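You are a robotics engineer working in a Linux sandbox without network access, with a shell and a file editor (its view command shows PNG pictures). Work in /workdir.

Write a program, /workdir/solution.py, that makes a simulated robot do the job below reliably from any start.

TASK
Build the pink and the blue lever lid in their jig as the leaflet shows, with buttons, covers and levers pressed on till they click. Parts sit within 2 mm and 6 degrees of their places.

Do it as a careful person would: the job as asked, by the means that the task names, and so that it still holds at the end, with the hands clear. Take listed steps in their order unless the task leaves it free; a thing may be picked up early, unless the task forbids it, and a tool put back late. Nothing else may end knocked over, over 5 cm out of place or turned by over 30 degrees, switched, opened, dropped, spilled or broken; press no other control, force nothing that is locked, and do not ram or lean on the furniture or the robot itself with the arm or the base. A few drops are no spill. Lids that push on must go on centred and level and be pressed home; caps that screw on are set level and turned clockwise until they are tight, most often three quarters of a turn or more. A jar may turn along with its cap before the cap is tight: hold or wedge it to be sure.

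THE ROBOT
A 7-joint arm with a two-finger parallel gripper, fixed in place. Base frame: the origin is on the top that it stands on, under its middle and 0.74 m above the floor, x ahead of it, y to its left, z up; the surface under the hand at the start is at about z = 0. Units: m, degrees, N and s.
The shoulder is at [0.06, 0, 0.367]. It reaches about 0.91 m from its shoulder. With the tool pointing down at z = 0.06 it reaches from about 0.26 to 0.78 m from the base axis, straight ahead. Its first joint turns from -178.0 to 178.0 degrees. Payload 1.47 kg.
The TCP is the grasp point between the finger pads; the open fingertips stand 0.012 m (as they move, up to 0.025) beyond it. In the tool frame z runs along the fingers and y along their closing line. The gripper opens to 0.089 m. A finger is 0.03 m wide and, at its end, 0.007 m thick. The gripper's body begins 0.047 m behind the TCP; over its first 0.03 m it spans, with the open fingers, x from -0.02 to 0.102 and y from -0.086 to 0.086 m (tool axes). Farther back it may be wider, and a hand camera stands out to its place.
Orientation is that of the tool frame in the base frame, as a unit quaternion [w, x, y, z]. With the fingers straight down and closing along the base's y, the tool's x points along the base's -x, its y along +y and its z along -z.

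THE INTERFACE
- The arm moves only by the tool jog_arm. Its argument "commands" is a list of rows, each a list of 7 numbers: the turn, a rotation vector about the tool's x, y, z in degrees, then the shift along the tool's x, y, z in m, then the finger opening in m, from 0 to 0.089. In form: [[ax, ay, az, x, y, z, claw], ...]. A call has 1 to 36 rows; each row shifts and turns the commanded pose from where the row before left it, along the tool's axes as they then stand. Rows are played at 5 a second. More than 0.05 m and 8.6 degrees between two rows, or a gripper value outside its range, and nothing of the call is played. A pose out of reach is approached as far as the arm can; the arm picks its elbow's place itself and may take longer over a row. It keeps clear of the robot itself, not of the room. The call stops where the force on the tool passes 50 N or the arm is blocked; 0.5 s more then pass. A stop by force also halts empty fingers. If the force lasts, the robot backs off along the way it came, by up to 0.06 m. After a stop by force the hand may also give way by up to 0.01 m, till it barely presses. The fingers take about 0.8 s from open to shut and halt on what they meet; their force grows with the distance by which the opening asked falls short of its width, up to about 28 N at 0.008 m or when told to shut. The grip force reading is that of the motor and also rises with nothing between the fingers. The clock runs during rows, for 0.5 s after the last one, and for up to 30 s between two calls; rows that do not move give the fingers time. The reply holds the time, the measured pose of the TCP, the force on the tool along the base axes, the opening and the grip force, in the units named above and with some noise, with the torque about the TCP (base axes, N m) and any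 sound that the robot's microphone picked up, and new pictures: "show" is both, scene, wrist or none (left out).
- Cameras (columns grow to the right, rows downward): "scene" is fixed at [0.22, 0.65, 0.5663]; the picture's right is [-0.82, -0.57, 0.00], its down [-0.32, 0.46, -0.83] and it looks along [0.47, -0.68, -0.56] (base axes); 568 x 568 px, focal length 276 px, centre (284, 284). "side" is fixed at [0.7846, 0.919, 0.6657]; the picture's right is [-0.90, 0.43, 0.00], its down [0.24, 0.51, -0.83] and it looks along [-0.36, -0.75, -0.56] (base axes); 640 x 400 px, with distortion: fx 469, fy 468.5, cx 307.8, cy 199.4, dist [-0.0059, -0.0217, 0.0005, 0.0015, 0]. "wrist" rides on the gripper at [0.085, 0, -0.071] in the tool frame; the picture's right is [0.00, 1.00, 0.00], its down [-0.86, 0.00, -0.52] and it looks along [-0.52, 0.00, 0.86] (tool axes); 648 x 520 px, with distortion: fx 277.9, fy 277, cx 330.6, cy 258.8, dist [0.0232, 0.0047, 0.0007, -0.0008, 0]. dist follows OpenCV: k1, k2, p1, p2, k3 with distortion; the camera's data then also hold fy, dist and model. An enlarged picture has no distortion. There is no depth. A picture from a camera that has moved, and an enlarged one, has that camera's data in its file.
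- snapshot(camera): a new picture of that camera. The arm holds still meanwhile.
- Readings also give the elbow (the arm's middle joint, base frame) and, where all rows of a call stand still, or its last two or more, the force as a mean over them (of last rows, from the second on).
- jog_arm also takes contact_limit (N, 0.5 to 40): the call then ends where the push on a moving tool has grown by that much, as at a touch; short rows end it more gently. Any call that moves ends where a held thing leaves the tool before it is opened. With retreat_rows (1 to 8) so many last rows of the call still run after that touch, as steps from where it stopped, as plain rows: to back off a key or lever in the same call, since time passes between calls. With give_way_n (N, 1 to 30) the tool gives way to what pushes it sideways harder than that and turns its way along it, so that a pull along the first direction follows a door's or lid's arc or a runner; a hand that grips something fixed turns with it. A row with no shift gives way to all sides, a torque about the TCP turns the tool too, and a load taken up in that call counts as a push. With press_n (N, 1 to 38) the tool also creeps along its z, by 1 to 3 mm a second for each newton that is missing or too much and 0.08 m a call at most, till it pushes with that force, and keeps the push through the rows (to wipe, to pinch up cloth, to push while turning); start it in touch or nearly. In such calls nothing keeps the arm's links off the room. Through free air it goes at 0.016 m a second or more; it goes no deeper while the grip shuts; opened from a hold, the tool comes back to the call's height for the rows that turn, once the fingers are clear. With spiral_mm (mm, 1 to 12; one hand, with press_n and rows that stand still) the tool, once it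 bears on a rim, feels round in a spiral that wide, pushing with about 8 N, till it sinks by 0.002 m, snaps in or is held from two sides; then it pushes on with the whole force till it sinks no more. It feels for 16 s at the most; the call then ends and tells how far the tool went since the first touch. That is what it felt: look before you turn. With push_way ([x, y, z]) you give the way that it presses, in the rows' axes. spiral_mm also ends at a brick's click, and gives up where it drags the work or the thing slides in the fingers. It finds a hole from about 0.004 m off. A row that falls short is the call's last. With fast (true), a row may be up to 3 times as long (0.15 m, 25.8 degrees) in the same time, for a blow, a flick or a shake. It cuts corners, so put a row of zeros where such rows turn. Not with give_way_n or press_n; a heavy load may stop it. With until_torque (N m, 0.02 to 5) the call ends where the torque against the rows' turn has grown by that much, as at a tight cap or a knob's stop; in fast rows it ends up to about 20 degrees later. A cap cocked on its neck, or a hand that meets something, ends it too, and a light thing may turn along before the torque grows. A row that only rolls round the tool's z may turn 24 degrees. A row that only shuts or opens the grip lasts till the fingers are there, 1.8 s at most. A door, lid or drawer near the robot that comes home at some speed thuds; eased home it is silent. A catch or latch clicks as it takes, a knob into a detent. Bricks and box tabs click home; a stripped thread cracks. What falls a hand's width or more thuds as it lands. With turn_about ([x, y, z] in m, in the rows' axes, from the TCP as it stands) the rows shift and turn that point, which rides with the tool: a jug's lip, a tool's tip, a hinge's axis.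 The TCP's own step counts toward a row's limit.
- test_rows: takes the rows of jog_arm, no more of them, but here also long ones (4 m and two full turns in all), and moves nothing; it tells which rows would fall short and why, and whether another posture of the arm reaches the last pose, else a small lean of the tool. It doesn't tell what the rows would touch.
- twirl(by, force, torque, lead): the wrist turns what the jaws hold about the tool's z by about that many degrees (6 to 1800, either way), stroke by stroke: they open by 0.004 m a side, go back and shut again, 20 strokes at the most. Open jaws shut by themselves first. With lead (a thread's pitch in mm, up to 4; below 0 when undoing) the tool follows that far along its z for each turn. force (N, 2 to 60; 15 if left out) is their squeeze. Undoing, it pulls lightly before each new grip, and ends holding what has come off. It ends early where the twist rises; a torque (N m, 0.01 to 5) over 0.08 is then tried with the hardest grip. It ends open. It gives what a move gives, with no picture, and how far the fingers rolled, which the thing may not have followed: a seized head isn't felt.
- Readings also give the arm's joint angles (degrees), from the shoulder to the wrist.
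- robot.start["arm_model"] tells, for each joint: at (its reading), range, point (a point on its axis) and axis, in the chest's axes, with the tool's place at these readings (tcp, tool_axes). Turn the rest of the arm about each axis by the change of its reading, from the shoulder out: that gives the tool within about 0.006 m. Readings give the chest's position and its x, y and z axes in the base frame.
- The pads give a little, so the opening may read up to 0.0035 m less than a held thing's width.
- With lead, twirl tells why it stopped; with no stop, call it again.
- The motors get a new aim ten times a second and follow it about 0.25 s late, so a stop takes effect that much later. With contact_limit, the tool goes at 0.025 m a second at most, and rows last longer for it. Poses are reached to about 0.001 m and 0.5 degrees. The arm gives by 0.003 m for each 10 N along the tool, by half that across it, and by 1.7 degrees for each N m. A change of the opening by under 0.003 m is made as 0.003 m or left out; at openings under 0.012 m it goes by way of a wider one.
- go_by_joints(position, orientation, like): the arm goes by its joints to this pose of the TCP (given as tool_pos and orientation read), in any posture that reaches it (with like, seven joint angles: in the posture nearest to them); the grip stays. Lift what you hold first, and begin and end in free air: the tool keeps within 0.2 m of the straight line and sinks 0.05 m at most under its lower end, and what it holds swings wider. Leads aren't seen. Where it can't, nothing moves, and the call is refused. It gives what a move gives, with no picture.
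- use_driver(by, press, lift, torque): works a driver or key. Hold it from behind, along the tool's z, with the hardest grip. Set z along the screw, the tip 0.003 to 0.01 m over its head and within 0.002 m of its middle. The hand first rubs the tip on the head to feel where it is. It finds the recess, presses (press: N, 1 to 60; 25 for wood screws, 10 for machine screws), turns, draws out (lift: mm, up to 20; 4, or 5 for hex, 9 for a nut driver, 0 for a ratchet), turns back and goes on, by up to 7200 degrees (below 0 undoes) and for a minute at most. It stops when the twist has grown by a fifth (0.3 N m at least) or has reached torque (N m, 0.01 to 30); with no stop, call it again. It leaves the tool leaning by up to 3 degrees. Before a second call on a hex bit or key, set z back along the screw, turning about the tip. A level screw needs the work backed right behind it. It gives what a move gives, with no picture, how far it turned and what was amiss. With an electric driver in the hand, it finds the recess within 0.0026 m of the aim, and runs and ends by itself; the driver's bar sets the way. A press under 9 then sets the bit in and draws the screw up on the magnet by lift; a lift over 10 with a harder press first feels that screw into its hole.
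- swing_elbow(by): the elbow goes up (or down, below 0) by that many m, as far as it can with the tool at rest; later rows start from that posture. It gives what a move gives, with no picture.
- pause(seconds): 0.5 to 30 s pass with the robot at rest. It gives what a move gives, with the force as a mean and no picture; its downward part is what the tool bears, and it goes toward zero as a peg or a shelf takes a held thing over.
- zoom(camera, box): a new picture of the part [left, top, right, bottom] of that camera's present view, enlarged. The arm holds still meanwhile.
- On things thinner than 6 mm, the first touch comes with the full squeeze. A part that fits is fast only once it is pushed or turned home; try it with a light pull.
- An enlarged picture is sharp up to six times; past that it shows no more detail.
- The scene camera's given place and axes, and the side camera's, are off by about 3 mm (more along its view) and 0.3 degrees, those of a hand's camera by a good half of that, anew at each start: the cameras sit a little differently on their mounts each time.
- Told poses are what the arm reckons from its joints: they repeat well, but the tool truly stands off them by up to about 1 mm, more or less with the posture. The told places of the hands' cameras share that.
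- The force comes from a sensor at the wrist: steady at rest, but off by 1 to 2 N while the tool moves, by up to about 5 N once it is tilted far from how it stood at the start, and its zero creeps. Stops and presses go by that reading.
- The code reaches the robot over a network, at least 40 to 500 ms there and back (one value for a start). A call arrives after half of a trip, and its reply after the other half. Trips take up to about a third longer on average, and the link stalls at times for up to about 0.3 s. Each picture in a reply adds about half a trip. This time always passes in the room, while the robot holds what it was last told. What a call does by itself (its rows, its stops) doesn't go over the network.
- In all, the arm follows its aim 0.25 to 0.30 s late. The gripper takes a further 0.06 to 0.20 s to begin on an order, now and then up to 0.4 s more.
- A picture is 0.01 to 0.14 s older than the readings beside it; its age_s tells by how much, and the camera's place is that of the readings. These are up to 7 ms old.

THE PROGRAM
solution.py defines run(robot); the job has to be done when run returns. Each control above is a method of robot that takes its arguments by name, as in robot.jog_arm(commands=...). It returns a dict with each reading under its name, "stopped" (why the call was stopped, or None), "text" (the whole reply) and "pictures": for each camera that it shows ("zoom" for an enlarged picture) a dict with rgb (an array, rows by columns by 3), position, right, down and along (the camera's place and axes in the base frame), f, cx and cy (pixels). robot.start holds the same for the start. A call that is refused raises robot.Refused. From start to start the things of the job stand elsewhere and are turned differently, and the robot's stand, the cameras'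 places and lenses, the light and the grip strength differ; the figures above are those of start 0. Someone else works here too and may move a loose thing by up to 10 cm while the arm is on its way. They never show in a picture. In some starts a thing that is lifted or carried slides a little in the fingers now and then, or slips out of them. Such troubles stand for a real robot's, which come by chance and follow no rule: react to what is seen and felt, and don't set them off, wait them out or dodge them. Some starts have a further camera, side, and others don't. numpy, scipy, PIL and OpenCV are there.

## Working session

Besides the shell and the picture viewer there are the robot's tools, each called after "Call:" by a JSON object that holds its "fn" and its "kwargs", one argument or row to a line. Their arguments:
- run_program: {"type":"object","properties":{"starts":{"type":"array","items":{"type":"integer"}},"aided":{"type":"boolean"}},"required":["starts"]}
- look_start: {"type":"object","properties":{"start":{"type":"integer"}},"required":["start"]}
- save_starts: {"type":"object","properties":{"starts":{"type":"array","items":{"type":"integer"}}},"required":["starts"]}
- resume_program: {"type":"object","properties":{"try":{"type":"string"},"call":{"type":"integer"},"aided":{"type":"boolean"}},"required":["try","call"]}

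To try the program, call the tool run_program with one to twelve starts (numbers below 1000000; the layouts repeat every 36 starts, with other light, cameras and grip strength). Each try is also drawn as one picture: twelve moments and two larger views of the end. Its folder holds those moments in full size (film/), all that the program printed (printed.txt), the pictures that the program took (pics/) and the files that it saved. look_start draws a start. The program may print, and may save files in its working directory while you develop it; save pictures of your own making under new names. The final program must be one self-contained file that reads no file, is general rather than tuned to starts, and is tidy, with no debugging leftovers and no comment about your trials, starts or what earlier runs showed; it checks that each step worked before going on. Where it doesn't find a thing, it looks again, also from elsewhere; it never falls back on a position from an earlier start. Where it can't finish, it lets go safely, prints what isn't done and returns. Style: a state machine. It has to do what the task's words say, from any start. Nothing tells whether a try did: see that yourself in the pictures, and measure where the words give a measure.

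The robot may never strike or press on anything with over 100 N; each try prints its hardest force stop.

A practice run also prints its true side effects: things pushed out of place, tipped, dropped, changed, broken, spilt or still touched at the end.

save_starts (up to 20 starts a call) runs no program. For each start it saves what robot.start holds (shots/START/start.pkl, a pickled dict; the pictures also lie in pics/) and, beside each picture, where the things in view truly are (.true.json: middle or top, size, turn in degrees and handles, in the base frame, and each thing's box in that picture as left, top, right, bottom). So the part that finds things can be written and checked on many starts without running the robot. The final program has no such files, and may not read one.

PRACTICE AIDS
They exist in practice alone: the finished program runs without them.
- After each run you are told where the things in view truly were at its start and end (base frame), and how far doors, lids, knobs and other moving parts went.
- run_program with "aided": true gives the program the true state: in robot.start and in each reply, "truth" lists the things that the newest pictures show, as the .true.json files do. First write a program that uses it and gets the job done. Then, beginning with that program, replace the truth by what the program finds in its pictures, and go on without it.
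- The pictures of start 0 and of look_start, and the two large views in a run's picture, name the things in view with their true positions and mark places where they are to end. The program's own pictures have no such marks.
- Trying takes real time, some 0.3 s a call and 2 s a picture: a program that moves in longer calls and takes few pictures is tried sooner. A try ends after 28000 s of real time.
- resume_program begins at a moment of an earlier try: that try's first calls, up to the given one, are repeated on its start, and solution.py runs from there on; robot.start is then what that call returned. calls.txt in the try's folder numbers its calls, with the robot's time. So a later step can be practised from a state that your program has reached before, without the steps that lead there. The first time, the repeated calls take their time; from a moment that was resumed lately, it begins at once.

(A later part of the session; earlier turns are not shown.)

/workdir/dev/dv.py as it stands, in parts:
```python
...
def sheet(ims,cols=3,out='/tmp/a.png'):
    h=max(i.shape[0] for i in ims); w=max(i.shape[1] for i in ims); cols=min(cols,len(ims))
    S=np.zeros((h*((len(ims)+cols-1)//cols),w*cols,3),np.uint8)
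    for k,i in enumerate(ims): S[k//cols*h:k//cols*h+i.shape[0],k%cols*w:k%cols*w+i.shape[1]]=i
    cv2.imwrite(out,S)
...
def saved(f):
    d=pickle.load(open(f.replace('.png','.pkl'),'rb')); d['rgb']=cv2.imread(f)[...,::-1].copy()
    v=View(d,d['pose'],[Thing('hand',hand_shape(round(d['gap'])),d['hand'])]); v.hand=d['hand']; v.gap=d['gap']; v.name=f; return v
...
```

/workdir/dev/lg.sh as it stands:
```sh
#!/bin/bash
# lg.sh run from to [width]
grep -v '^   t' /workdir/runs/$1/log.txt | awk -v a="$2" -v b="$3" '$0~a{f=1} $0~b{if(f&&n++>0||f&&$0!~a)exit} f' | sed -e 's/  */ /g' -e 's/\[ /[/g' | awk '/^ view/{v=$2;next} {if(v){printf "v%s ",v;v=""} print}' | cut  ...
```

```bash
cd /workdir/runs; for a in "036_start41 cover.blue" "036_start43 lever.blue"; do set -- $a; echo == $a; awk -v p="STATE (insert|release|press) $2" '/^STATE/{g=($0~p)} g' $1/log.txt | sed -e 's/  */ /g' -e 's/J \[[^]]*\]//' -e 's/stopped in row.*/STOP/' -e 's/the force on the tool.*/STOP/' -e 's/\[ /[/g' | awk '/^ t/{split($0,a,"F "); print $1,$4,a[2]; next} {print}' | cut -c1-90 | tr '\n' ';' | cut -c1-4500; echo; done
```

```text
== 036_start41 cover.blue
STATE insert cover blue 689 s call 411;t566.8 85.4 [-0.3 -0.7 -0.3] g59.5 ;t567.5 85.2 [-0.1 -0.9 -0.1] g59.5 ;t568.3 85.2 [0.1 -0.9 -0.2] g59.5 ;t569.1 84.7 [-0.3 -1.2 -0.4] g59.5 ;t569.9 84.7 [-0.1 -1. -0.5] g59.5 ;t571.7 75.9 [-0.3 -0.7 1.1] g59.5 STOP;rub at 42.8;t574.5 74.1 [0. -1. -0.6] g59.5 ;t575.6 73.7 [-0.4 -1.1 0.5] g59.5 STOP;insert 0 height 40.6 off [-0.4 0.3 2.1 -0.1 -0.2 0.2];STATE release cover blue 707 s call 419;t576.6 73.6 [-0.2 -0.7 -0.5] g66.8 ;t577.6 123.2 [-0.2 -1. -0.5] g66.8 ;t578.6 123.1 [-0.3 -1. -0.4] g66.8 ; view 67;seated [-0.6 -0. 0.5 -0.3 0.1 0.4] 0.37 560;STATE press cover blue 710 s call 423;t580.2 123.9 [-0.1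 -0.7 -0.3] g0.0 ;t581.5 124. [-0.1 -0.8 -0.3] g0.0 ;t582.3 113. [-0.1 -0.9 -0.2] g0.0 ;t584.6 93.9 [-0.4 -0.8 0.3] g0.0 STOP;t585.3 93.7 [-0.7 -1.3 2.8] g0.0 ;t586.1 93.5 [-1.4 -1.6 6.7] g0.0 ;t586.9 93.4 [-2.7 -2.1 10.9] g0.0 ;t587.7 93.3 [-3.8 -2.5 14.9] g0.0 ;t588.4 93.1 [-5.6 -3.6 22.9] g0.0 ;t589.2 93. [-6.6 -3.8 26.4] g0.0 ;t590.0 92.9 [-7.6 -4.4 30.5] g0.0 ;t590.8 92.8 [-8.2 -4.7 34.3] g0.0 ;t591.5 92.8 [-8. -7.6 37.7] g0.0 ;t592.3 92.7 [-9.4 -6.7 41.8] g0.0 ;t593.3 93.3 [-1. -1.6 6.7] g0.0 STOP;pressed 0 force 6.9 [0.8 0.6 -0.8];t594.1 126.5 [0.4 -1. -0.8] g0.0 ;TROUBLE it did not click;STATE press cover blue 747 s call 440;t596.2 112. [-0.1 -1.2 -0.6] g0.0 ;t596.9 111.7 [0.2 -0.5 -0.9] g0.0 ;t599.2 93. [-0.3 -0.7 0.7] g0.0 STOP;t600.0 92.9 [-0.6 -0.9 3.4] g0.0 ;t600.8 92.8 [-1.5 -1.2 6.9] g0.0 ;t601.5 91.5 [-3.9 -1.1 12.8] g0.0 snap ;pressed 1 force 13.7 [0.5 0.3 1.1];t602.5 127.2 [0. -0.8 -0.4] g0.0 ;

== 036_start43 lever.blue
STATE insert lever blue 996 s call 541;t886.9 112.1 [-0.9 -0.8 -0.6] g18.5 ;t888.9 99.9 [-0.8 -0.6 -0.5] g18.5 ;hook at -0.0 [-0.9 0.2 1. ];t891.2 91.6 [-0.7 -0.6 -0.5] g18.5 ;t892.3 91.1 [-0.7 -0.3 -0.2] g18.2 STOP;insert 0 height 61.3 off [-1. 0. 0.1 -0.1 -0. -0.2];STATE release lever blue 1004 s call 545;t893.4 91.1 [-0.6 -0.3 -0.2] g25.1 ;t894.5 140.9 [-0.6 -0.4 -0.7] g25.1 ;t895.6 140.8 [-0.7 -0.5 -0.6] g25.1 ; view 81;seated [0.2 0.5 -0.6 0. -6.6 -1. ] 0.57 228;STATE press lever blue 1006 s call 549;t897.1 140.7 [-0.7 -0.5 -0.6] g0.0 ;t899.1 140.9 [0.6 0.7 -0.3] g0.0 ;t899.9 112.2 [0.3 1. -0.1] g0.0 ;t902.3 93.9 [0. 0.4 1.1] g0.0 STOP;t903.1 93.8 [0. 1. 2.6] g0.0 ;t904.0 93.6 [-0.3 0.1 6. ] g0.0 ;t904.9 93.5 [-1.4 1.9 10.2] g0.0 ;t905.7 93.2 [-3.3 -0.4 17.9] g0.0 ;t906.6 93. [-4.3 -0.5 21.9] g0.0 ;t907.5 92.8 [-5.7 -0.6 26.3] g0.0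 ;t908.4 92.8 [-6.9 -0.8 31. ] g0.0 ;t909.2 92.7 [-7.8 -1. 35. ] g0.0 ;t910.1 92.6 [-8.9 -1.2 38.9] g0.0 ;t911.0 92.6 [-10.2 -1.4 44.1] g0.0 ;t911.9 93.7 [0.1 1.5 5. ] g0.0 STOP;pressed 0 force 5.1 [1.5 2.1 -2. ];t912.8 126.1 [0.7 0.7 -0.6] g0.0 ;TROUBLE it did not click;STATE press lever blue 1030 s call 566;t914.8 110.9 [0.2 0.5 -0.5] g0.0 ;t915.7 110.9 [0.5 0.4 -0.2] g0.0 ;t918.0 94. [0.6 0.4 0.4] g0.0 STOP;t918.9 93.7 [0.6 0.2 2. ] g0.0 ;t919.7 93.6 [0.5 -0.1 6.4] g0.0 ;t920.5 93.5 [-0.7 -0.5 10.1] g0.0 ;t921.4 93.4 [-1.6 -0.9 13.7] g0.0 ;t922.3 93.2 [-3.9 -1.5 22. ] g0.0 ;t923.2 93. [-5.1 -1.6 26.3] g0.0 ;t924.1 93.1 [-6.2 -1.9 30.7] g0.0 ;t925.0 93. [-7.4 -2.3 34.9] g0.0 ;t925.8 93. [-8.7 -2.5 39.5] g0.0 ;t926.7 92.9 [-9.7 -3. 43.6] g0.0 ;t927.6 93.5 [-0.7 1.5 8.7] g0.0 STOP;pressed 0 force 8.9 [1. 1.7 -1.6];t928.5 126.4 [0.9 0.6 -0.8] g0.0 ;TROUBLE it did not click;STATE press lever blue 1060 s call 582;t930.5 111.3 [0.4 0.5 -0.2] g0.0 ;t932.7 93.9 [1. 0.2 0.4] g0.0 STOP;t933.6 93.8 [-0.1 0.2 3.1] g0.0 ;t934.4 93.6 [-1.6 -0.1 7.3] g0.0 ;t935.3 93.5 [-2.8 -0.3 11.1] g0.0 ;t936.2 93.3 [-2.6 1.3 14.8] g0.0 ;t937.1 93.2 [-3.9 -2.4 18.8] g0.0 ;t937.9 92.9 [-5. -1.5 26.4] g0.0 ;t938.9 92.6 [-5.9 -1.6 29. ] g0.0 snap ;pressed 1 force 29.2 [0.4 0.7 -0.5];t939.9 128.2 [1.2 0.6 -0.2] g0.0 ;
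```

```bash
cd /workdir/dev; ./lg.sh 036_start32 'STATE choose lever pink' 'STATE recover' 200 | grep -v -E "^STATE|hook|held|base" | head -30; ./lg.sh 036_start32 'STATE inspect lever blue' 'STATE recover' 200 | head
```

```text
plan lever [737.4 404.7 -0.1 6.7 -2. 120.7] [30.8 793.3 26.3 -0. -28. -0.1] open 79.8 cost 23.3 False
v56  seen lever pale [736.1 403.4 1.3 5.5 -0.7 120.6] (965, 0.91, 1.0, 0.73) w3.7; doubts
v57  stereo [736.2 403.4 1.7 5.6 -2.6 120.4] 0.64; [64. 63. 45. 22. 24. 25. 24. 17. 27. 48. 50. 45.]
plan lever [736.2 403.4 1.7 5.6 -2.6 120.4] [30.8 790.3 26.3 -0.2 -28. -0.3] open 79.8 cost 22.5 False
grasped 66.3 [0.6 0.2 -0.2 -0. -0.1 -0.1]
 way Turnover(lean=np.float64(28.35136250974032), roll=0, tilt=0, cost=0)
v58  seen lever pale [569.4 302.9 2.9 1.9 -3.1 31.1] (980, 0.92, 1.0, 0.73) w3.7; doubts [659. 320.]
v59  stereo [569.8 302.9 4.1 0. -5.3 30.9] 0.56; [53. 56. 56. 26. 25. 23. 20. 29. 27. 46. 42. 42.]
plan lever [569.8 302.9 4.1 0. -5.3 30.9] [30.7 565.7 29.1 -0. -0. 0.2] open 31.8 cost 2.5 True
v60  seen lever pale [568.9 303.4 1.7 0.9 -4.3 31.1] (948, 0.93, 1.0, 0.78) w3.7; doubts
v61  stereo [569.2 303.7 2.9 1.1 -5.3 31. ] 0.63; [63. 62. 62. 20. 25. 24. 19. 27. 22. 47. 44. 41.]
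plan lever [569.2 303.7 2.9 1.1 -5.3 31. ] [30.8 565.6 27.7 -0. -0. 0.2] open 31.8 cost 1.1 True
grasped 18.0 [0.3 -0.6 -0.3 0.1 -0.1 0.2]
insert 0 height 62.1 off [-1.5 0.3 0.9 -0.2 0.1 -0.2]
v63 seated [-0.4 0.5 0.2 -0.1 -8.9 0.4] 0.53 264
pressed 1 force 15.4 [1. -0. -0.3]
plan lever [381.2 138.3 0.1 -8.1 0.6 -143.6] [21.6 352.4 24.1 -11.1 -2.9 -75.3] open 72.8 cost 27.1 False
v64  seen lever pale [381.4 138.2 2. -7. -3. -143.9] (876, 0.94, 0.87, 0.7) w2.6; doubts
v65  stereo [381.7 137.9 3.4 -6.3 -2.2 -144.1] 0.62; [62. 60. 60. 27. 32. 28. 30. 30. 30. 36. 24. 33.]
TROUBLE the hand cannot get at it
STATE inspect lever blue 823 s call 452
v70  seen lever pale [381.2 138.4 1.8 -6.1 -2.9 -144.1] (1069, 0.95, 0.97, 0.78) w3.1; doubts
v71  stereo [381. 138.3 2.3 -6.4 -1.8 -144.1] 0.69; [69. 66. 65. 29. 30. 23. 30. 26. 24. 56. 54. 54.]
STATE choose lever blue 837 s call 462
TROUBLE the hand cannot get at it
```

```bash
cd /workdir/dev; python3 - <<'E'
from dv import *
sheet([saved(f'/workdir/runs/036_start32/v{n:03d}.png').rgb[...,::-1] for n in (64,70)],2)
E
```

```text
(no output)
```

View /tmp/a.png

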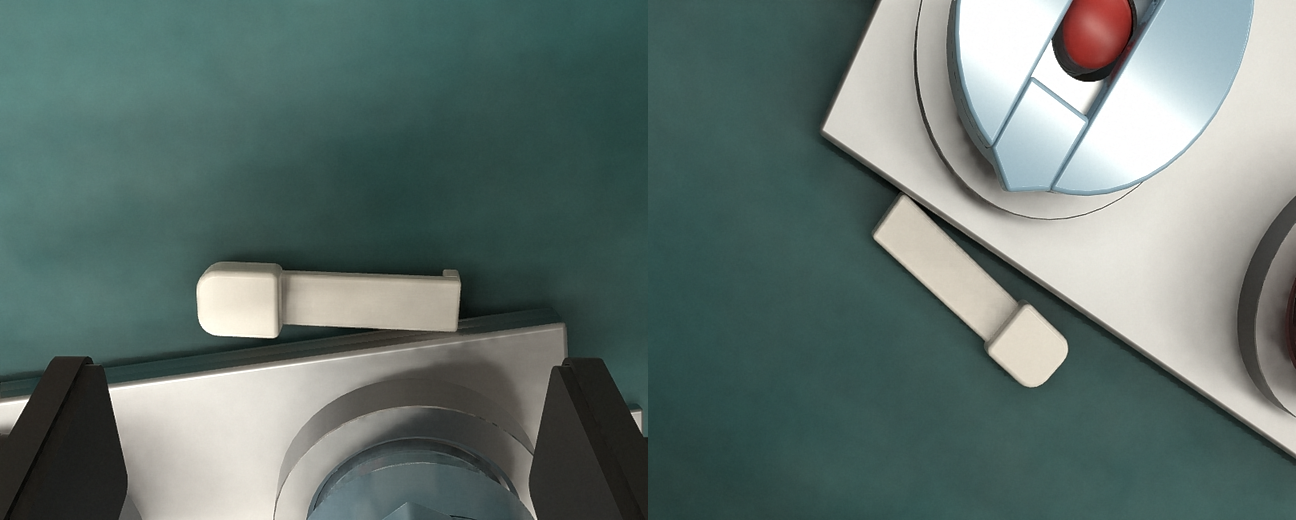

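```bash
cd /workdir/dev; wc -l src/*.py; cat src/i_job.py
```

```text
   209 src/a_geometry.py
   134 src/b_things.py
   231 src/c_vision.py
   218 src/d_arm.py
   245 src/e_finding.py
   148 src/f_moving.py
   140 src/g_scouting.py
   219 src/h_holding.py
   418 src/i_job.py
  1962 total
# --------------------------------------------------------------------- job

# The heights are those of the part's origin over the bench: where it sits in the end, where it is looked at in the
# hand, where it is still free, the most that counts as in, and the lowest that the hand takes it. The part is lined up
# with its base, and tried with one shift after another. A part that clicks is pressed at a point of its top.
Stage = namedtuple("Stage", "part base seat hover free inside lowest force shifts pressed_at")
ROUND_ABOUT = [0 * X, 0 * X, *1.2 * compass(np.arange(0, 720, 144))]
SIDE_TO_SIDE = [(x, y, 0) for y in (0, 0, 0.6, -0.6, 1.1, -1.1) for x in (-1.1, -0.4)]
STAGES = (Stage("valve", "jig", 12, 42, 30, 15.5, 9, 6, ROUND_ABOUT, None),
          Stage("seal", "valve", 16.3, 72, 62, 22, 14, 10, ROUND_ABOUT, None),
          Stage("stopper", "jig", 20, 72, 62, 23, 17, 6, ROUND_ABOUT, None),
          Stage("spring", "stopper", 33.3, 72, 64, 45, 39, 4, ROUND_ABOUT[:2], None),
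          Stage("button", "stopper", 50, 72, 62, 54, 47, 5, ROUND_ABOUT, (0, 0, 11)),
          Stage("cover", "stopper", 38.5, 72, 52, 42, 36, 6, ROUND_ABOUT, (0, 0, 26.8)),
          Stage("lever", "cover", 61.2, 84, 74, 63.8, 59, 2, SIDE_TO_SIDE, (29, 0, 3.6)))
HOOK = np.array([31, 0, -3])
NESTS = {"pink": 55, "blue": -55}
LEVER_SHIFT = -20.1


class Job:
    """The state machine. Each state does its share and gives the next state, or raises a Trouble."""
    PATIENCE = 7

    def __init__(self, robot):
        self.robot = robot
        self.arm, self.room = Arm(robot), Room()
        self.pilot, self.eye = Pilot(self.arm, self.room), Eye(robot, self.arm)
        self.planner = Planner(self.pilot)
        self.steps = list(product(STAGES, NESTS))
        self.built = {colour: {} for colour in NESTS}
        self.scout = self.jig = self.part = self.hold = self.last_place = None
        self.is_needed = self.direct = False
        self.troubles = self.attempts = self.set_downs = self.clicks_before = 0
        self.shunned = []

    def run(self, state):
        while state:
            note('STATE', state.__name__, *((self.stage.part, self.colour) if self.steps else ()), '%.0f s' % (_tm.time() - _T0), 'call', self.robot.n)  #dbg
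            snap(self, state)  #dbg
            try:
                state = state()
            except (Trouble, self.robot.Refused) as trouble:
                print(f"{self.step_name}: {trouble}")
                note('TROUBLE', trouble)  #dbg
                self.troubles += 1
                state = self.recover if self.troubles < self.PATIENCE else self.give_up

    # What the present step is about

    @property
    def stage(self):
        return self.steps[0][0]

    @property
    def colour(self):
        return self.steps[0][1]

    @property
    def step_name(self):
        return f"{self.stage.part} of the {self.colour} lid" if self.steps else "last look"

    @property
    def base(self):
        return self.built[self.colour].get(self.stage.base, self.jig)

    def seat(self):
        """Where the part belongs. The nest's x is the way of the cover's pointer, away from the labels."""
        nest = self.jig.pose @ frame(X * NESTS[self.colour], Z * -90)
        place = place_of(nest if self.base is self.jig else self.base.pose) * (1, 1, 0) + Z * self.stage.seat
        if self.stage.part == "lever":
            return frame(place, Z * heading_of(self.base.pose[:3, 0])) @ frame(X * LEVER_SHIFT)
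        return frame(place, Z * heading_of(nest[:3, 0]))

    def lookalikes(self):
        """The loose things of the kind and colour that the present step needs."""
        return [part for part in self.room.named(self.stage.part) if part.colour == self.colour or part.colour not in NESTS]

    def candidates(self):
        """The well seen parts that would do for the present step. The pink lid has the darker lever."""
        parts = [part for part in self.lookalikes() if part.weight > SURE]
        if self.stage.part == "lever":
            wanted = 2 if self.colour == "pink" else 1
            parts = sorted(parts, key=lambda lever: -lever.weight)[:wanted]
            return [min(parts, key=lambda lever: np.mean(lever.tints))] if len(parts) == wanted else []
        return sorted(parts, key=lambda part: norm(part.middle - self.jig.middle))

    def goal(self):
        """The part's pose at the end of the hand's way; from there it drops to its seat."""
        return raised(self.seat(), max(0, self.stage.lowest - self.stage.seat))

    def is_holding(self):
        return self.pilot.load is not None and self.arm.gap > 1

    def holds_well(self):
        return self.is_holding() and -2 < self.hold.grip.width - self.arm.gap < self.hold.grip.give

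    def check_grip(self):
        if not self.holds_well():
            raise Trouble("it slipped out of the fingers")

    # Getting to know the room

    def find_bench(self):
        found = find_leaflet([View(picture) for picture in self.robot.start["pictures"].values()])
        note('leaflet', show(found.pose), found.support)  #dbg
        leaflet = Thing("leaflet", LEAFLET, found.pose, 8)
        self.room.fixed += [leaflet, Thing("walls", WALLS, found.pose, 10)]
        self.scout = Scout(self.pilot, self.eye, leaflet)
        return self.find_jig

    def find_jig(self):
        """Finds the jig, and from looks at it from several sides also how the camera sits on the hand."""
        self.room.loose = []
        if not self.scout.search(lambda: self.room.named("jig"), self.scout.spots.mean(0)):
            raise Trouble("the jig is nowhere to be seen")
        jig = max(self.room.loose, key=lambda thing: thing.weight)
        views, side = [], np.sign(spin_of(self.arm.aim)) or 1
        for spin in (side * 110, 0, side * -110):
            azimuth = heading_of(jig.middle - PIVOT)
            poses = [frame(jig.middle + 170 * Z + out * compass(azimuth)) @ hand_turn(azimuth + spin - 90, 0) @ frame(-20 * X)
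                     for out in (0, 25, 50, -25)]
            if any(is_roomy(pose) and self.pilot.try_travel(pose, OPEN) for pose in poses):
                views.append(self.eye.look(jig.corners + 8 * CUBE[:, None]))
        if len(views) < 2:
            raise Trouble("there is no place to look at the jig from")
        pose = max((jig.pose, jig.pose @ frame(10 * Y, 180 * Z)), key=lambda pose: label_contrast(pose, views))
        mounts = [view.pose for view in views]
        found = fit(JIG, pose, views, (4, 4, 0, 0, 0, 2), mount_spread=(2, 2, 3, 0.25, 0.25, 0.25))
        note('jig', show(found.pose), found.support, label_contrast(found.pose, views), show(inverse(mounts[0]) @ views[0].pose))  #dbg
        if found.support < 0.3 or label_contrast(found.pose, views) < 0.1:
            raise Trouble("that is not the jig")
        self.eye.mount = self.eye.mount @ inverse(mounts[0]) @ views[0].pose
        self.jig = Thing("jig", JIG, found.pose, 0.8)
        self.room.fixed.append(self.jig)
        self.room.loose, self.scout.kinds = [], list(KINDS.values())
        return self.survey

    def survey(self):
        self.scout.search()
        return self.choose

    # Taking a part

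    def choose(self):
        """Picks the part for this step, or else what is in its way."""
        if not self.candidates():
            self.part = max((part for part in self.lookalikes() if part.weight <= SURE), key=lambda part: part.weight, default=None)
            if self.part:
                return self.inspect
            if not self.scout.search(self.candidates, self.last_place):
                self.troubles += 1
                raise Trouble("it is nowhere to be seen")
        parts = self.candidates()
        if any(self.plan(part) for part in parts):
            return self.approach
        self.part = next((part for part in parts if not part.examined), None)
        if self.part:
            return self.inspect
        if any(self.plan(self.planner.blocker(part)) for part in parts):
            return self.approach
        self.last_place, self.shunned = parts[0].middle, []
        self.room.loose.remove(parts[0])
        raise Trouble("the hand cannot get at it")

    def plan(self, part):
        """Chooses a hold on the part, and tells whether there is one."""
        if part is None:
            return False
        self.part = part
        self.is_needed = part in self.candidates()
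        goal = self.goal() if self.is_needed else None
        self.hold, self.direct = self.planner.plan(part, goal, self.shunned, self.set_downs > 0)
        if self.hold:  #dbg
            note('plan', self.part.name, show(self.part.pose), polar(self.hold.pose), 'open', self.hold.opening, 'cost %.1f' % self.hold.cost, self.direct)  #dbg
        return self.hold is not None

    def inspect(self):
        """Takes a closer look at a part that was badly seen or seems to be out of the hand's reach."""
        self.last_place = self.part.middle
        self.scout.visit(self.part)
        if self.scout.examine(self.part) is None:
            raise Trouble("it is not where it seemed to be")
        return self.choose

    def approach(self):
        """Hovers over the part and looks at it, till the hand stands right for what it sees."""
        for _ in range(5):
            hover = backed(self.hold.pose, HOVER)
            if not (self.pilot.try_travel(hover, self.hold.opening) and agree(self.arm.pose, hover, 5, 5)):
                raise Trouble("there is no free way to it")
            self.last_place = self.part.middle
            part = self.scout.examine(self.part)
            if part is None:
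                raise Trouble("it is no longer where it was")
            if not self.plan(part):
                return self.choose
            if agree(self.arm.aim, backed(self.hold.pose, HOVER), 14, 16):
                return self.grasp
        raise Trouble("it looks different from each side")

    def grasp(self):
        arm, hold, part = self.arm, self.hold, self.part
        self.pilot.travel(backed(hold.pose, HOVER), hold.opening)
        touched = arm.feel(hold.pose, 5, 6)
        if norm(place_of(arm.pose - hold.pose)) > (1.5 if touched else 3):
            self.shunned.append(hold.pose @ turned(Z, 180))
            arm.go(backed(arm.aim, HOVER))
            raise Trouble("the fingers met something on their way down")
        arm.grip(0)
        held = inverse(arm.pose) @ hold.pose @ hold.held
        self.pilot.load = replace(part, pose=frame(Y * (hold.held - held)[1, 3]) @ held, examined=False)
        note('grasped', arm.gap, show(inverse(hold.pose) @ arm.pose))  #dbg
        if not self.holds_well():
            self.pilot.load = None
            arm.grip(hold.opening)
            arm.go(backed(arm.aim, HOVER))
            raise Trouble("the fingers did not close on it")
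        self.room.loose.remove(part)
        self.attempts = 0
        if not arm.go(backed(hold.pose, HOVER)):
            raise Trouble(f"a move ended early ({arm.stopped})")
        self.check_grip()
        return self.carry if self.direct else self.set_down

    def set_down(self):
        """Stands the held part on a free spot of the bench, from where it can be taken in a better way."""
        arm, load, width = self.arm, self.pilot.load, self.hold.grip.width
        pose = self.planner.resting(load, width, self.scout.spots, self.goal() if self.is_needed else None)
        self.pilot.travel(backed(pose, 40))
        arm.feel(backed(pose, -2), 3, 6)
        if not self.is_holding():
            raise Trouble("it slipped out of the fingers")
        arm.grip(max(width, arm.gap) + 12)
        self.set_downs += 1
        load.pose, self.pilot.load = arm.pose @ load.pose, None
        self.last_place = load.middle
        self.room.loose.append(load)
        arm.go(backed(arm.aim, HOVER))
        if arm.aim[2, 0] < -0.3:  # the camera is too low for a good look
            self.scout.visit(load)
        self.scout.examine(load)
        if self.set_downs > 6:
            raise Trouble("it cannot be taken in a way that leads to its seat")
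        return self.choose

    # Building it in

    def carry(self):
        """Brings the part over its seat; the lever to one side of it, where it does not hide the cover."""
        load = self.pilot.load
        seat = self.planner.placing(load.name, load.pose, self.goal())
        if seat is None:
            return self.set_down
        hover = raised(seat @ inverse(load.pose), self.stage.hover - seat[2, 3])
        inward = -np.sign(NESTS[self.colour]) * self.jig.pose[:3, 0]
        poses = [frame(inward * aside) @ hover for aside in ((44, -44, 0) if load.name == "lever" else (0,))]
        if not any(is_roomy(pose) and self.pilot.try_travel(pose) for pose in poses):
            self.pilot.travel(hover)
        return self.line_up

    def line_up(self):
        """Measures the held part and its base in one picture."""
        arm, load, base = self.arm, self.pilot.load, self.base
        held = replace(load, pose=arm.pose @ load.pose)
        nest = place_of(self.seat()) * (1, 1, 0) + 33 * compass(np.arange(0, 360, 30))
        around = (held.corners + 4 * CUBE[:, None]).reshape(-1, 3)
        under = base.corners if base.name == "cover" else np.vstack([nest + 20 * Z, nest + Z * self.stage.seat])
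        view = self.eye.look(np.vstack([around, under]))
        self.check_grip()
        found = fit_held(held, view, arm.pose, self.hold.grip.centre)
        note('held', (moved(inverse(arm.pose) @ found.pose, self.hold.grip.centre) - moved(load.pose, self.hold.grip.centre)).round(1), turn_of(inverse(arm.pose) @ found.pose @ inverse(load.pose)), '%.2f' % found.support)  #dbg
        if found.support < 0.17:
            raise Trouble("it has shifted in the fingers")
        held.pose, load.pose = found.pose, inverse(arm.pose) @ found.pose
        if load.name == "cover" and pointed(held, view) is not held.pose:
            load.pose = load.pose @ turned(Z, 180)
            raise Trouble("it is held back to front")
        turn = 2.5 * (base.name == "cover")
        seen = fit(base.shape, base.pose, [view], (0.8, 0.8, 0, 0, 0, turn), [held, *self.room.screens(base)])
        note('base', base.name, (place_of(seen.pose) - place_of(base.pose)).round(1), turn_of(inverse(base.pose) @ seen.pose), '%.2f' % seen.support)  #dbg
        if seen.support > 0.25:
            base.pose = seen.pose
        return self.insert

    def insert(self):
        """Lowers the part by feel. Where it stalls on a rim, it is lined up anew and tried a little to the side."""
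        arm, stage, load = self.arm, self.stage, self.pilot.load
        seat = self.seat() @ frame(stage.shifts[self.attempts])
        if KINDS[load.name].is_round:
            held = arm.pose @ load.pose
            seat = frame(place_of(seat), swing(held[:3, 2], Z)) @ frame(turn=turn_of(held))
        lead, tip = (HOOK, frame(HOOK, 8 * Y) @ frame(-HOOK)) if load.name == "lever" else (0 * Z, SAME)
        start = raised(seat @ tip @ inverse(load.pose), stage.free - stage.seat)
        self.clicks_before = arm.clicks
        if not arm.go(start):
            raise Trouble(f"a move ended early ({arm.stopped})")
        arm.centre(start, 0.4, moved(load.pose, lead))
        if load.name == "lever":
            self.hook_in(load.pose @ inverse(tip) @ inverse(load.pose))
        else:
            self.push_in()
        note('insert', self.attempts, 'height %.1f' % self.height(), 'off', show(inverse(self.seat()) @ arm.pose @ load.pose))  #dbg
        self.check_grip()
        if self.height() < stage.inside:
            return self.release
        arm.go(raised(arm.aim, stage.hover - self.height()))
        self.attempts += 1
        if self.attempts == len(stage.shifts):
            raise Trouble("it does not go in")
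        return self.carry

    def height(self, point=(0, 0, 0)):
        """How high this point of the held part is."""
        return moved(self.arm.pose @ self.pilot.load.pose, point)[2]

    def lower(self, height, point=(0, 0, 0)):
        self.arm.feel(raised(self.arm.aim, height - self.height(point)), self.stage.force)

    def push_in(self):
        stage = self.stage
        self.lower(stage.lowest)
        if self.height() > stage.inside and stage.part != "spring":
            note('rub at %.1f' % self.height())  #dbg
            self.arm.rub(2, 1.2)
            self.lower(stage.lowest)

    def hook_in(self, levelling):
        """Dips the tipped lever's hook into the slot. Laid level from there, the lever turns the slot into line."""
        hooked = self.stage.seat + HOOK[2] + 1
        self.lower(hooked, HOOK)
        note('hook at %.1f' % (self.height(HOOK) - hooked), (moved(inverse(self.seat()) @ self.arm.pose @ self.pilot.load.pose, HOOK) - HOOK).round(1))  #dbg
        if self.height(HOOK) < hooked + 3.5:
            self.arm.feel(self.arm.aim @ levelling, 6, 2)
            self.lower(self.stage.lowest)

    def release(self):
        """Lets go, and sees whether the part sits in its place."""
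        arm, load, stage = self.arm, self.pilot.load, self.stage
        arm.grip(self.hold.grip.width + 7)
        self.pilot.load = None
        arm.go(raised(arm.aim, 50))
        seat = self.seat()
        self.part = Thing(load.name, load.shape, seat, 0.8, load.colour)
        self.last_place = self.part.middle
        view = self.eye.look(self.part.corners + 12 * CUBE[:, None])
        flat = not KINDS[load.name].is_round
        tip = 4 if load.name == "lever" else 0.5
        found = fit(load.shape, seat, [view], (1, 1, 0.5, 0.5, tip, 2 * flat), self.room.screens(), axes=seat)
        note('seated', show(inverse(seat) @ found.pose), '%.2f %d' % found[1:])  #dbg
        if found.support < 0.15:
            raise Trouble("it is not in its place")
        self.part.pose = frame(place_of(found.pose) * (1, 1, 0) + Z * stage.seat, Z * heading_of(found.pose[:3, 0]))
        self.built[self.colour][load.name] = self.part
        self.room.fixed.append(self.part)
        return self.press if stage.pressed_at and arm.clicks == self.clicks_before else self.next_step

    def press(self):
        """Presses with the shut fingers, harder and harder, till the part clicks."""
        arm, part = self.arm, self.part
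        touch = self.planner.pressing(part, self.stage.pressed_at)
        self.pilot.travel(raised(touch, 20), 0)
        arm.centre(touch, 0.8)
        idle = arm.force[2]
        arm.feel(raised(arm.aim, -26), 3)
        for _ in range(16):
            if arm.clicks > self.clicks_before or arm.force[2] - idle > 45 or not arm.play([raised(arm.aim, -1.3)]):
                break
        note('pressed', arm.clicks - self.clicks_before, 'force %.1f' % (arm.force[2] - idle), show(inverse(touch) @ arm.pose)[:3])  #dbg
        arm.go(raised(touch, 35))
        if arm.clicks == self.clicks_before:
            raise Trouble("it did not click")
        return self.next_step

    def next_step(self):
        self.steps.pop(0)
        self.troubles, self.set_downs, self.shunned = 0, 0, []
        return self.choose if self.steps else self.finish

    # Ending, and getting out of trouble

    def finish(self):
        self.pilot.travel(raised(self.arm.aim, 100), OPEN)
        self.eye.look(self.jig.corners + 40 * Z)  #dbg
        print("Both lids are built.")

    def recover(self):
        """Finds out how things stand and goes on from there."""
        arm = self.arm
        arm.rest()
        if self.jig is None:
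            return self.find_jig if self.scout else self.find_bench
        if not self.steps:
            return self.finish
        if self.stage.part in self.built[self.colour]:
            return self.press
        if self.is_holding():
            return self.set_down
        if self.pilot.load:
            self.pilot.load, self.last_place = None, place_of(arm.pose)
        elif self.hold:
            self.shunned.append(self.hold.pose)
        return self.choose

    def give_up(self):
        """Puts down what the hand holds, draws the hand clear and tells what is left."""
        try:
            if self.is_holding():
                self.set_down()
            self.pilot.travel(raised(self.arm.aim, 60))
        except (Trouble, self.robot.Refused) as trouble:
            print(f"Letting go: {trouble}")
        print("Not done:", ", ".join(f"{stage.part} of the {colour} lid" for stage, colour in self.steps))


def run(robot):
    job = Job(robot)
    job.run(job.find_bench)
```

```bash
cd /workdir/dev; cat src/h_holding.py
```

```text
# ----------------------------------------------------------------- holding

# Where the pads take a part, its width there, how far the fingertips reach below that point, and the closing lines,
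# all in the part's axes. A part is built in with its first grip; the others are for moving it or turning it over.
# A grip is of no use for turning a part over that is more askew in the hand than the limit. Pads and part give by
# so much at most.
Grip = namedtuple("Grip", "centre width reach lines cost limit give", defaults=[180, 3.8])
ALL_ROUND = range(0, 360, 10)
RADII = compass(ALL_ROUND)
DIAGONALS = unit(np.vstack([RADII + Z, RADII - Z]))
GRIPS = {"valve": [Grip(34 * Z, 7, 10, RADII, 0), Grip(41 * Z, 7, 5, RADII, 8), Grip(1.6 * Z, 35, 3, RADII, 12, give=7)],
         "seal": [Grip(7.5 * Z, 14, 3, RADII, 0, 135), Grip(1.5 * Z, 34, 3, RADII, 8, 135, 22)],
         "stopper": [Grip(18 * Z, 51, 6, RADII, 0)],
         "spring": [Grip(10 * Z, 12.5, 4, RADII, 0), Grip(8 * Z, 16.5, 3, (Z, -Z), 10), Grip(8 * Z, 19, 3, DIAGONALS, 14)],
         "button": [Grip(5.5 * Z, 14, 3, RADII, 0), Grip(5.5 * Z, 11, 3, (Z, -Z), 8), Grip(5.5 * Z, 17.2, 3, DIAGONALS, 14)],
         "cover": [Grip(15 * Z, 60, 5, RADII[abs(RADII[:, 1]) > 0.7], 0)],
         "lever": [Grip(4.6 * Z - 27 * X, 17.8, 2.2, (Y, -Y), 0, 100), Grip(2 * Z + 8.3 * X, 3.2, 0.5, (Z, -Z), 0),
                   Grip(2 * Z + 8.3 * X, 14, 2, (Y, -Y), 9, 100), Grip(2 * Z, 65.8, 5, (X, -X), 14)]}
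HOVER = 60

# The hand's pose on the part, the part's pose in the hand, and the opening with which the fingers come down.
Hold = namedtuple("Hold", "pose held grip opening cost")
# The hand's lean and roll as it sets a part down, and the tilt at which the part will lie, if that can be told.
Turnover = namedtuple("Turnover", "lean roll tilt cost")


def hand_turn(heading, lean, roll=0):
    """The hand pointing down with its closing line along the heading; a lean above zero lifts the camera."""
    return turned(Z, heading + 90) @ turned(X, 180 + roll) @ turned(Y, lean)


def hand_at(point, heading, lean, gap, reach):
    """The pose in which the pads meet at the point, with their lowest corner so far below it."""
    sine, cosine = np.sin(np.radians(abs(lean))), np.cos(np.radians(lean))
    inset = min(15, reach / 2 / sine) if lean else 15
    pad = (np.sign(lean) * (inset - 15), 0, fingertip(gap) - (reach - inset * sine) / cosine)
    return frame(point) @ hand_turn(heading, lean) @ frame(np.negative(pad))


def askew(held):
    """By how much a part's axis is off that of the hand."""
    return 180 - tilt_of(held)


@lru_cache(None)
def hand_leans(gap):
    """The leans in which a part can be set down; for each the way up in the hand's axes and the hand's lowest height."""
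    leans, balls = np.arange(-50, 56), hand_balls(gap)
    ups = np.array([hand_turn(0, lean)[2, :3] for lean in leans])
    return leans, ups, (balls[:, :3] @ ups.T - balls[:, 3:]).min(0) - 1


def turnover(part, held, gap):
    """How to set a part that rolls down so that it drops and rocks little, and comes to lie as upright as may be."""
    leans, ups, lowest = hand_leans(round(gap))
    drops = ((moved(held, part.shape.corners) @ ups.T).min(0) - lowest).clip(0)
    tilts, lies = np.degrees(np.arccos((ups @ held[:3, 2]).clip(-1, 1))), np.array(KINDS[part.name].lies)[:, 1]
    ends = lies[abs(tilts[:, None] - lies).argmin(1)]
    costs = drops + np.minimum((tilts - ends) ** 2 / 64, 25) + ends ** 2 / 400 + abs(leans) / 1000
    return Turnover(leans[costs.argmin()], 0, ends[costs.argmin()], costs.min())


def flat_turnover(held):
    """The same for a flat part. If it is held by its faces, it is stood on its edge and tipped toward its back."""
    if abs(held[1, 2]) > 0.7:
        return Turnover(np.degrees(np.arctan(held[2, 0] / held[0, 0])), -40 * np.sign(held[1, 2]), None, 0)
    upright = np.degrees(np.arctan2(held[0, 2], -held[2, 2]))
    lean = np.clip(upright, -50 if upright < -85 else -33, 55)
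    return Turnover(lean, 0, 0 if abs(lean - upright) < 20 else None, 0)


def is_roomy(pose):
    """Whether the wrist is far enough from the shoulder for small moves to all sides."""
    return norm(moved(pose, WRIST) - SHOULDER) > 232


class Planner:
    """Chooses how to take parts and how to put them down."""
    LEANS = (0, 14, -14, 28, -28, 40, 50, 56)

    def __init__(self, pilot):
        self.pilot, self.room = pilot, pilot.room

    def wrist_effort(self, pose):
        """The cost of turning the hand from where it is to this pose, and of coming near the end of its spin."""
        spin, aim = spin_of(pose), self.pilot.arm.aim
        return abs(spin - spin_of(aim)) / 90 + abs(pose[2, 0] - aim[2, 0]) + max(0, abs(spin) - 120) / 40

    def rough_holds(self, part, shunned, skew):
        """The ways to take the part, heeding nothing else in the room. The skew gives those between the usual ones."""
        lies = [part.pose]
        if part.name == "spring" and tilt_of(part.pose) > 45:  # either of its ends may become its top
            lies.append(part.pose @ frame(2 * SPRING.middle, 180 * X))
        for grip, lie in product(GRIPS[part.name], lies):
            centre = moved(lie, grip.centre)
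            for axis in grip.lines @ (lie @ turned(Z, skew * (len(grip.lines) > 2)))[:3, :3].T:
                if abs(axis[2]) > (0.13 if KINDS[part.name].is_round else 0.55):
                    continue
                levelled = frame(centre, swing(axis, unit(axis * (1, 1, 0)))) @ frame(-centre) @ lie
                for lean, (spare, rise) in product(np.minimum(self.LEANS + skew * np.sign(self.LEANS), 57), ((14, 0), (7, 0), (7, 2))):
                    pose = hand_at(centre + Z * rise, heading_of(axis), lean, grip.width, min(grip.reach, centre[2] - 2))
                    if norm(moved(pose, WRIST) - SHOULDER) > 722:
                        continue
                    held = inverse(pose) @ levelled
                    cost = (0.1 * abs(lean) + 0.2 * askew(held) + (14 - spare) / 3 + rise + self.wrist_effort(pose)
                            + grip.cost + 25 * (askew(held) > grip.limit) + 14 * sum(agree(pose, bad, 25, 25) for bad in shunned))
                    if KINDS[part.name].rolls and tilt_of(part.pose) > 45:
                        cost += turnover(part, held, grip.width).cost
                    yield Hold(pose, held, grip, grip.width + spare, cost)

    def clearance(self, hold, part, but):
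        """The least clearance of the hand on its way down to the part."""
        pads = moved(inverse(hold.held), hand_balls(round(hold.opening))[:, :3])
        fingers = moved(inverse(hold.held), hand_balls(round(hold.grip.width) + 3)[:, :3])
        if min(part.shape.distance(pads).min(), part.shape.distance(fingers).min()) < 0.3:
            return -1
        but = [part, self.room.table, *but]
        least = self.pilot.hand_clearance(hold.pose, hold.grip.width, but)
        for back in (0, 20, 40, HOVER):
            if least > 0:
                least = min(least, self.pilot.hand_clearance(backed(hold.pose, back), hold.opening, but))
        return least

    def holds(self, part, shunned=(), but=()):
        """The free holds within the arm's reach, the best first. A tight fit adds to a hold's cost."""
        for skew in (0, 5, -2.5, 2.5):
            rough, waiting = sorted(self.rough_holds(part, shunned, skew), key=lambda hold: -hold.cost), []
            while rough or waiting:
                if waiting and not (rough and rough[-1].cost < waiting[-1].cost):
                    hold = waiting.pop()
                    if self.pilot.reaches(hold.pose, backed(hold.pose, HOVER)):
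                        yield hold
                else:
                    hold = rough.pop()
                    clearance = self.clearance(hold, part, but)
                    if clearance > 0:
                        waiting.append(hold._replace(cost=hold.cost + max(0, 6 - clearance)))
                        waiting.sort(key=lambda hold: -hold.cost)

    def placing(self, name, held, seat):
        """The part's pose, turned about its axis if it is round, in which the hand can bring it to its seat, or None."""
        gap = GRIPS[name][0].width + 7
        seats = [seat @ turned(Z, spin) for spin in (ALL_ROUND if KINDS[name].is_round else [0])]
        for seat in sorted(seats, key=lambda seat: self.wrist_effort(seat @ inverse(held))):
            poses = [raised(seat @ inverse(held), by) for by in (1, 25, 55)]
            if (all(is_roomy(pose) and self.pilot.hand_clearance(pose, gap) > 0 for pose in poses)
                    and self.pilot.reaches(*poses)):
                return seat
        return None

    def plan(self, part, seat, shunned, keen):
        """A hold, and whether it lets the part go straight to its seat; else it has to be set down and taken anew.

        When keen, an awkward hold that leads to the seat is preferred to setting the part down.
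        """
        best, tried = None, []
        for hold in self.holds(part, shunned):
            best = best or hold
            if seat is None or hold.cost > best.cost + (16 if keen else 7):
                break
            if hold.grip is GRIPS[part.name][0] and askew(hold.held) < (36 if keen else 20):
                key = hold.held[:3, 2] if KINDS[part.name].is_round else hold.held[:3, :3]
                if not any(np.allclose(key, old, atol=0.02) for old in tried):
                    tried.append(key)
                    if self.placing(part.name, hold.held, seat) is not None:
                        return hold, True
        return best, False

    def pressing(self, part, point):
        """The pose in which the shut fingers touch this point of the part from above."""
        headings = ALL_ROUND if KINDS[part.name].is_round else heading_of(part.pose[:3, 0]) + np.array([0, 180])
        for lean in (0, 8, 16, 24):
            poses = [hand_at(moved(part.pose, point), heading, sign * lean, 0, 0) for heading in headings for sign in (1, -1)]
            for pose in sorted(poses, key=self.wrist_effort):
                if is_roomy(pose) and self.pilot.reaches(pose, raised(pose, 35)):
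                    return pose
        raise NoWay("the hand cannot get at it to press it")

    def blocker(self, part):
        """A loose part without which this one could be taken, or None."""
        near = [thing for thing in self.room.loose if thing is not part and thing.name in GRIPS
                and norm(thing.middle - part.middle) < 150]
        near.sort(key=lambda thing: norm(thing.middle - part.middle))
        return next((thing for thing in near if next(self.holds(part, but=[thing]), None)), None)

    def resting(self, load, gap, spots, seat):
        """The pose in which to set the load down: if it may be, one from where it goes to its seat or turns upright."""
        way = turnover(load, load.pose, gap) if KINDS[load.name].rolls else flat_turnover(load.pose)
        note('  way', way)  #dbg
        poses = []
        for pose in islice(self.restings(load, gap, spots, way), 24):
            if seat is None or way.tilt is None:
                return pose
            put = replace(load, pose=pose @ load.pose)
            lie, axis = (Y * way.tilt, put.pose[:3, 2]) if way.tilt else (KINDS[put.name].lies[0], put.pose[:3, 0])
            put.pose = lying(put.shape, lie, heading_of(axis), put.middle)
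            hold, direct = self.plan(put, seat, (), True)
            if direct or way.tilt and hold and turnover(put, hold.held, hold.grip.width).tilt < way.tilt:
                return pose
            poses.append(pose)
        if not poses:
            raise Trouble("there is no room to set it down")
        return poses[0]

    def restings(self, load, gap, spots, way):
        """Poses that set the load on a free spot in this way."""
        spots, balls = spots[abs(norm(spots - PIVOT, axis=1) - 450) < 150], hand_balls(round(gap))
        used = []
        for spot in sorted(spots, key=lambda spot: norm(spot - place_of(self.pilot.arm.aim))):
            ball = np.array([[*(spot + 10 * Z), load.shape.radius + 40]])
            if all(norm(spot - old) > 70 for old in used) and self.room.clearance(ball, [self.room.table]) > 0:
                used.append(spot)
                for spin in sorted((-90, 90, -45, 45), key=lambda spin: (-abs(spin), abs(spin - spin_of(self.pilot.arm.aim)))):
                    turn = hand_turn(heading_of(spot - PIVOT) + spin - 90, way.lean, way.roll)
                    low = min(moved(turn, load.corners)[:, 2].min(), (moved(turn, balls[:, :3])[:, 2] - balls[:, 3]).min() - 1)
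                    pose = frame((spot - moved(turn, load.middle)) * (1, 1, 0) - Z * low) @ turn
                    if (all(self.pilot.hand_clearance(backed(pose, back), gap + 12, [self.room.table]) > 8 for back in (0, HOVER))
                            and self.pilot.reaches(pose, backed(pose, HOVER))):
                        yield pose
```

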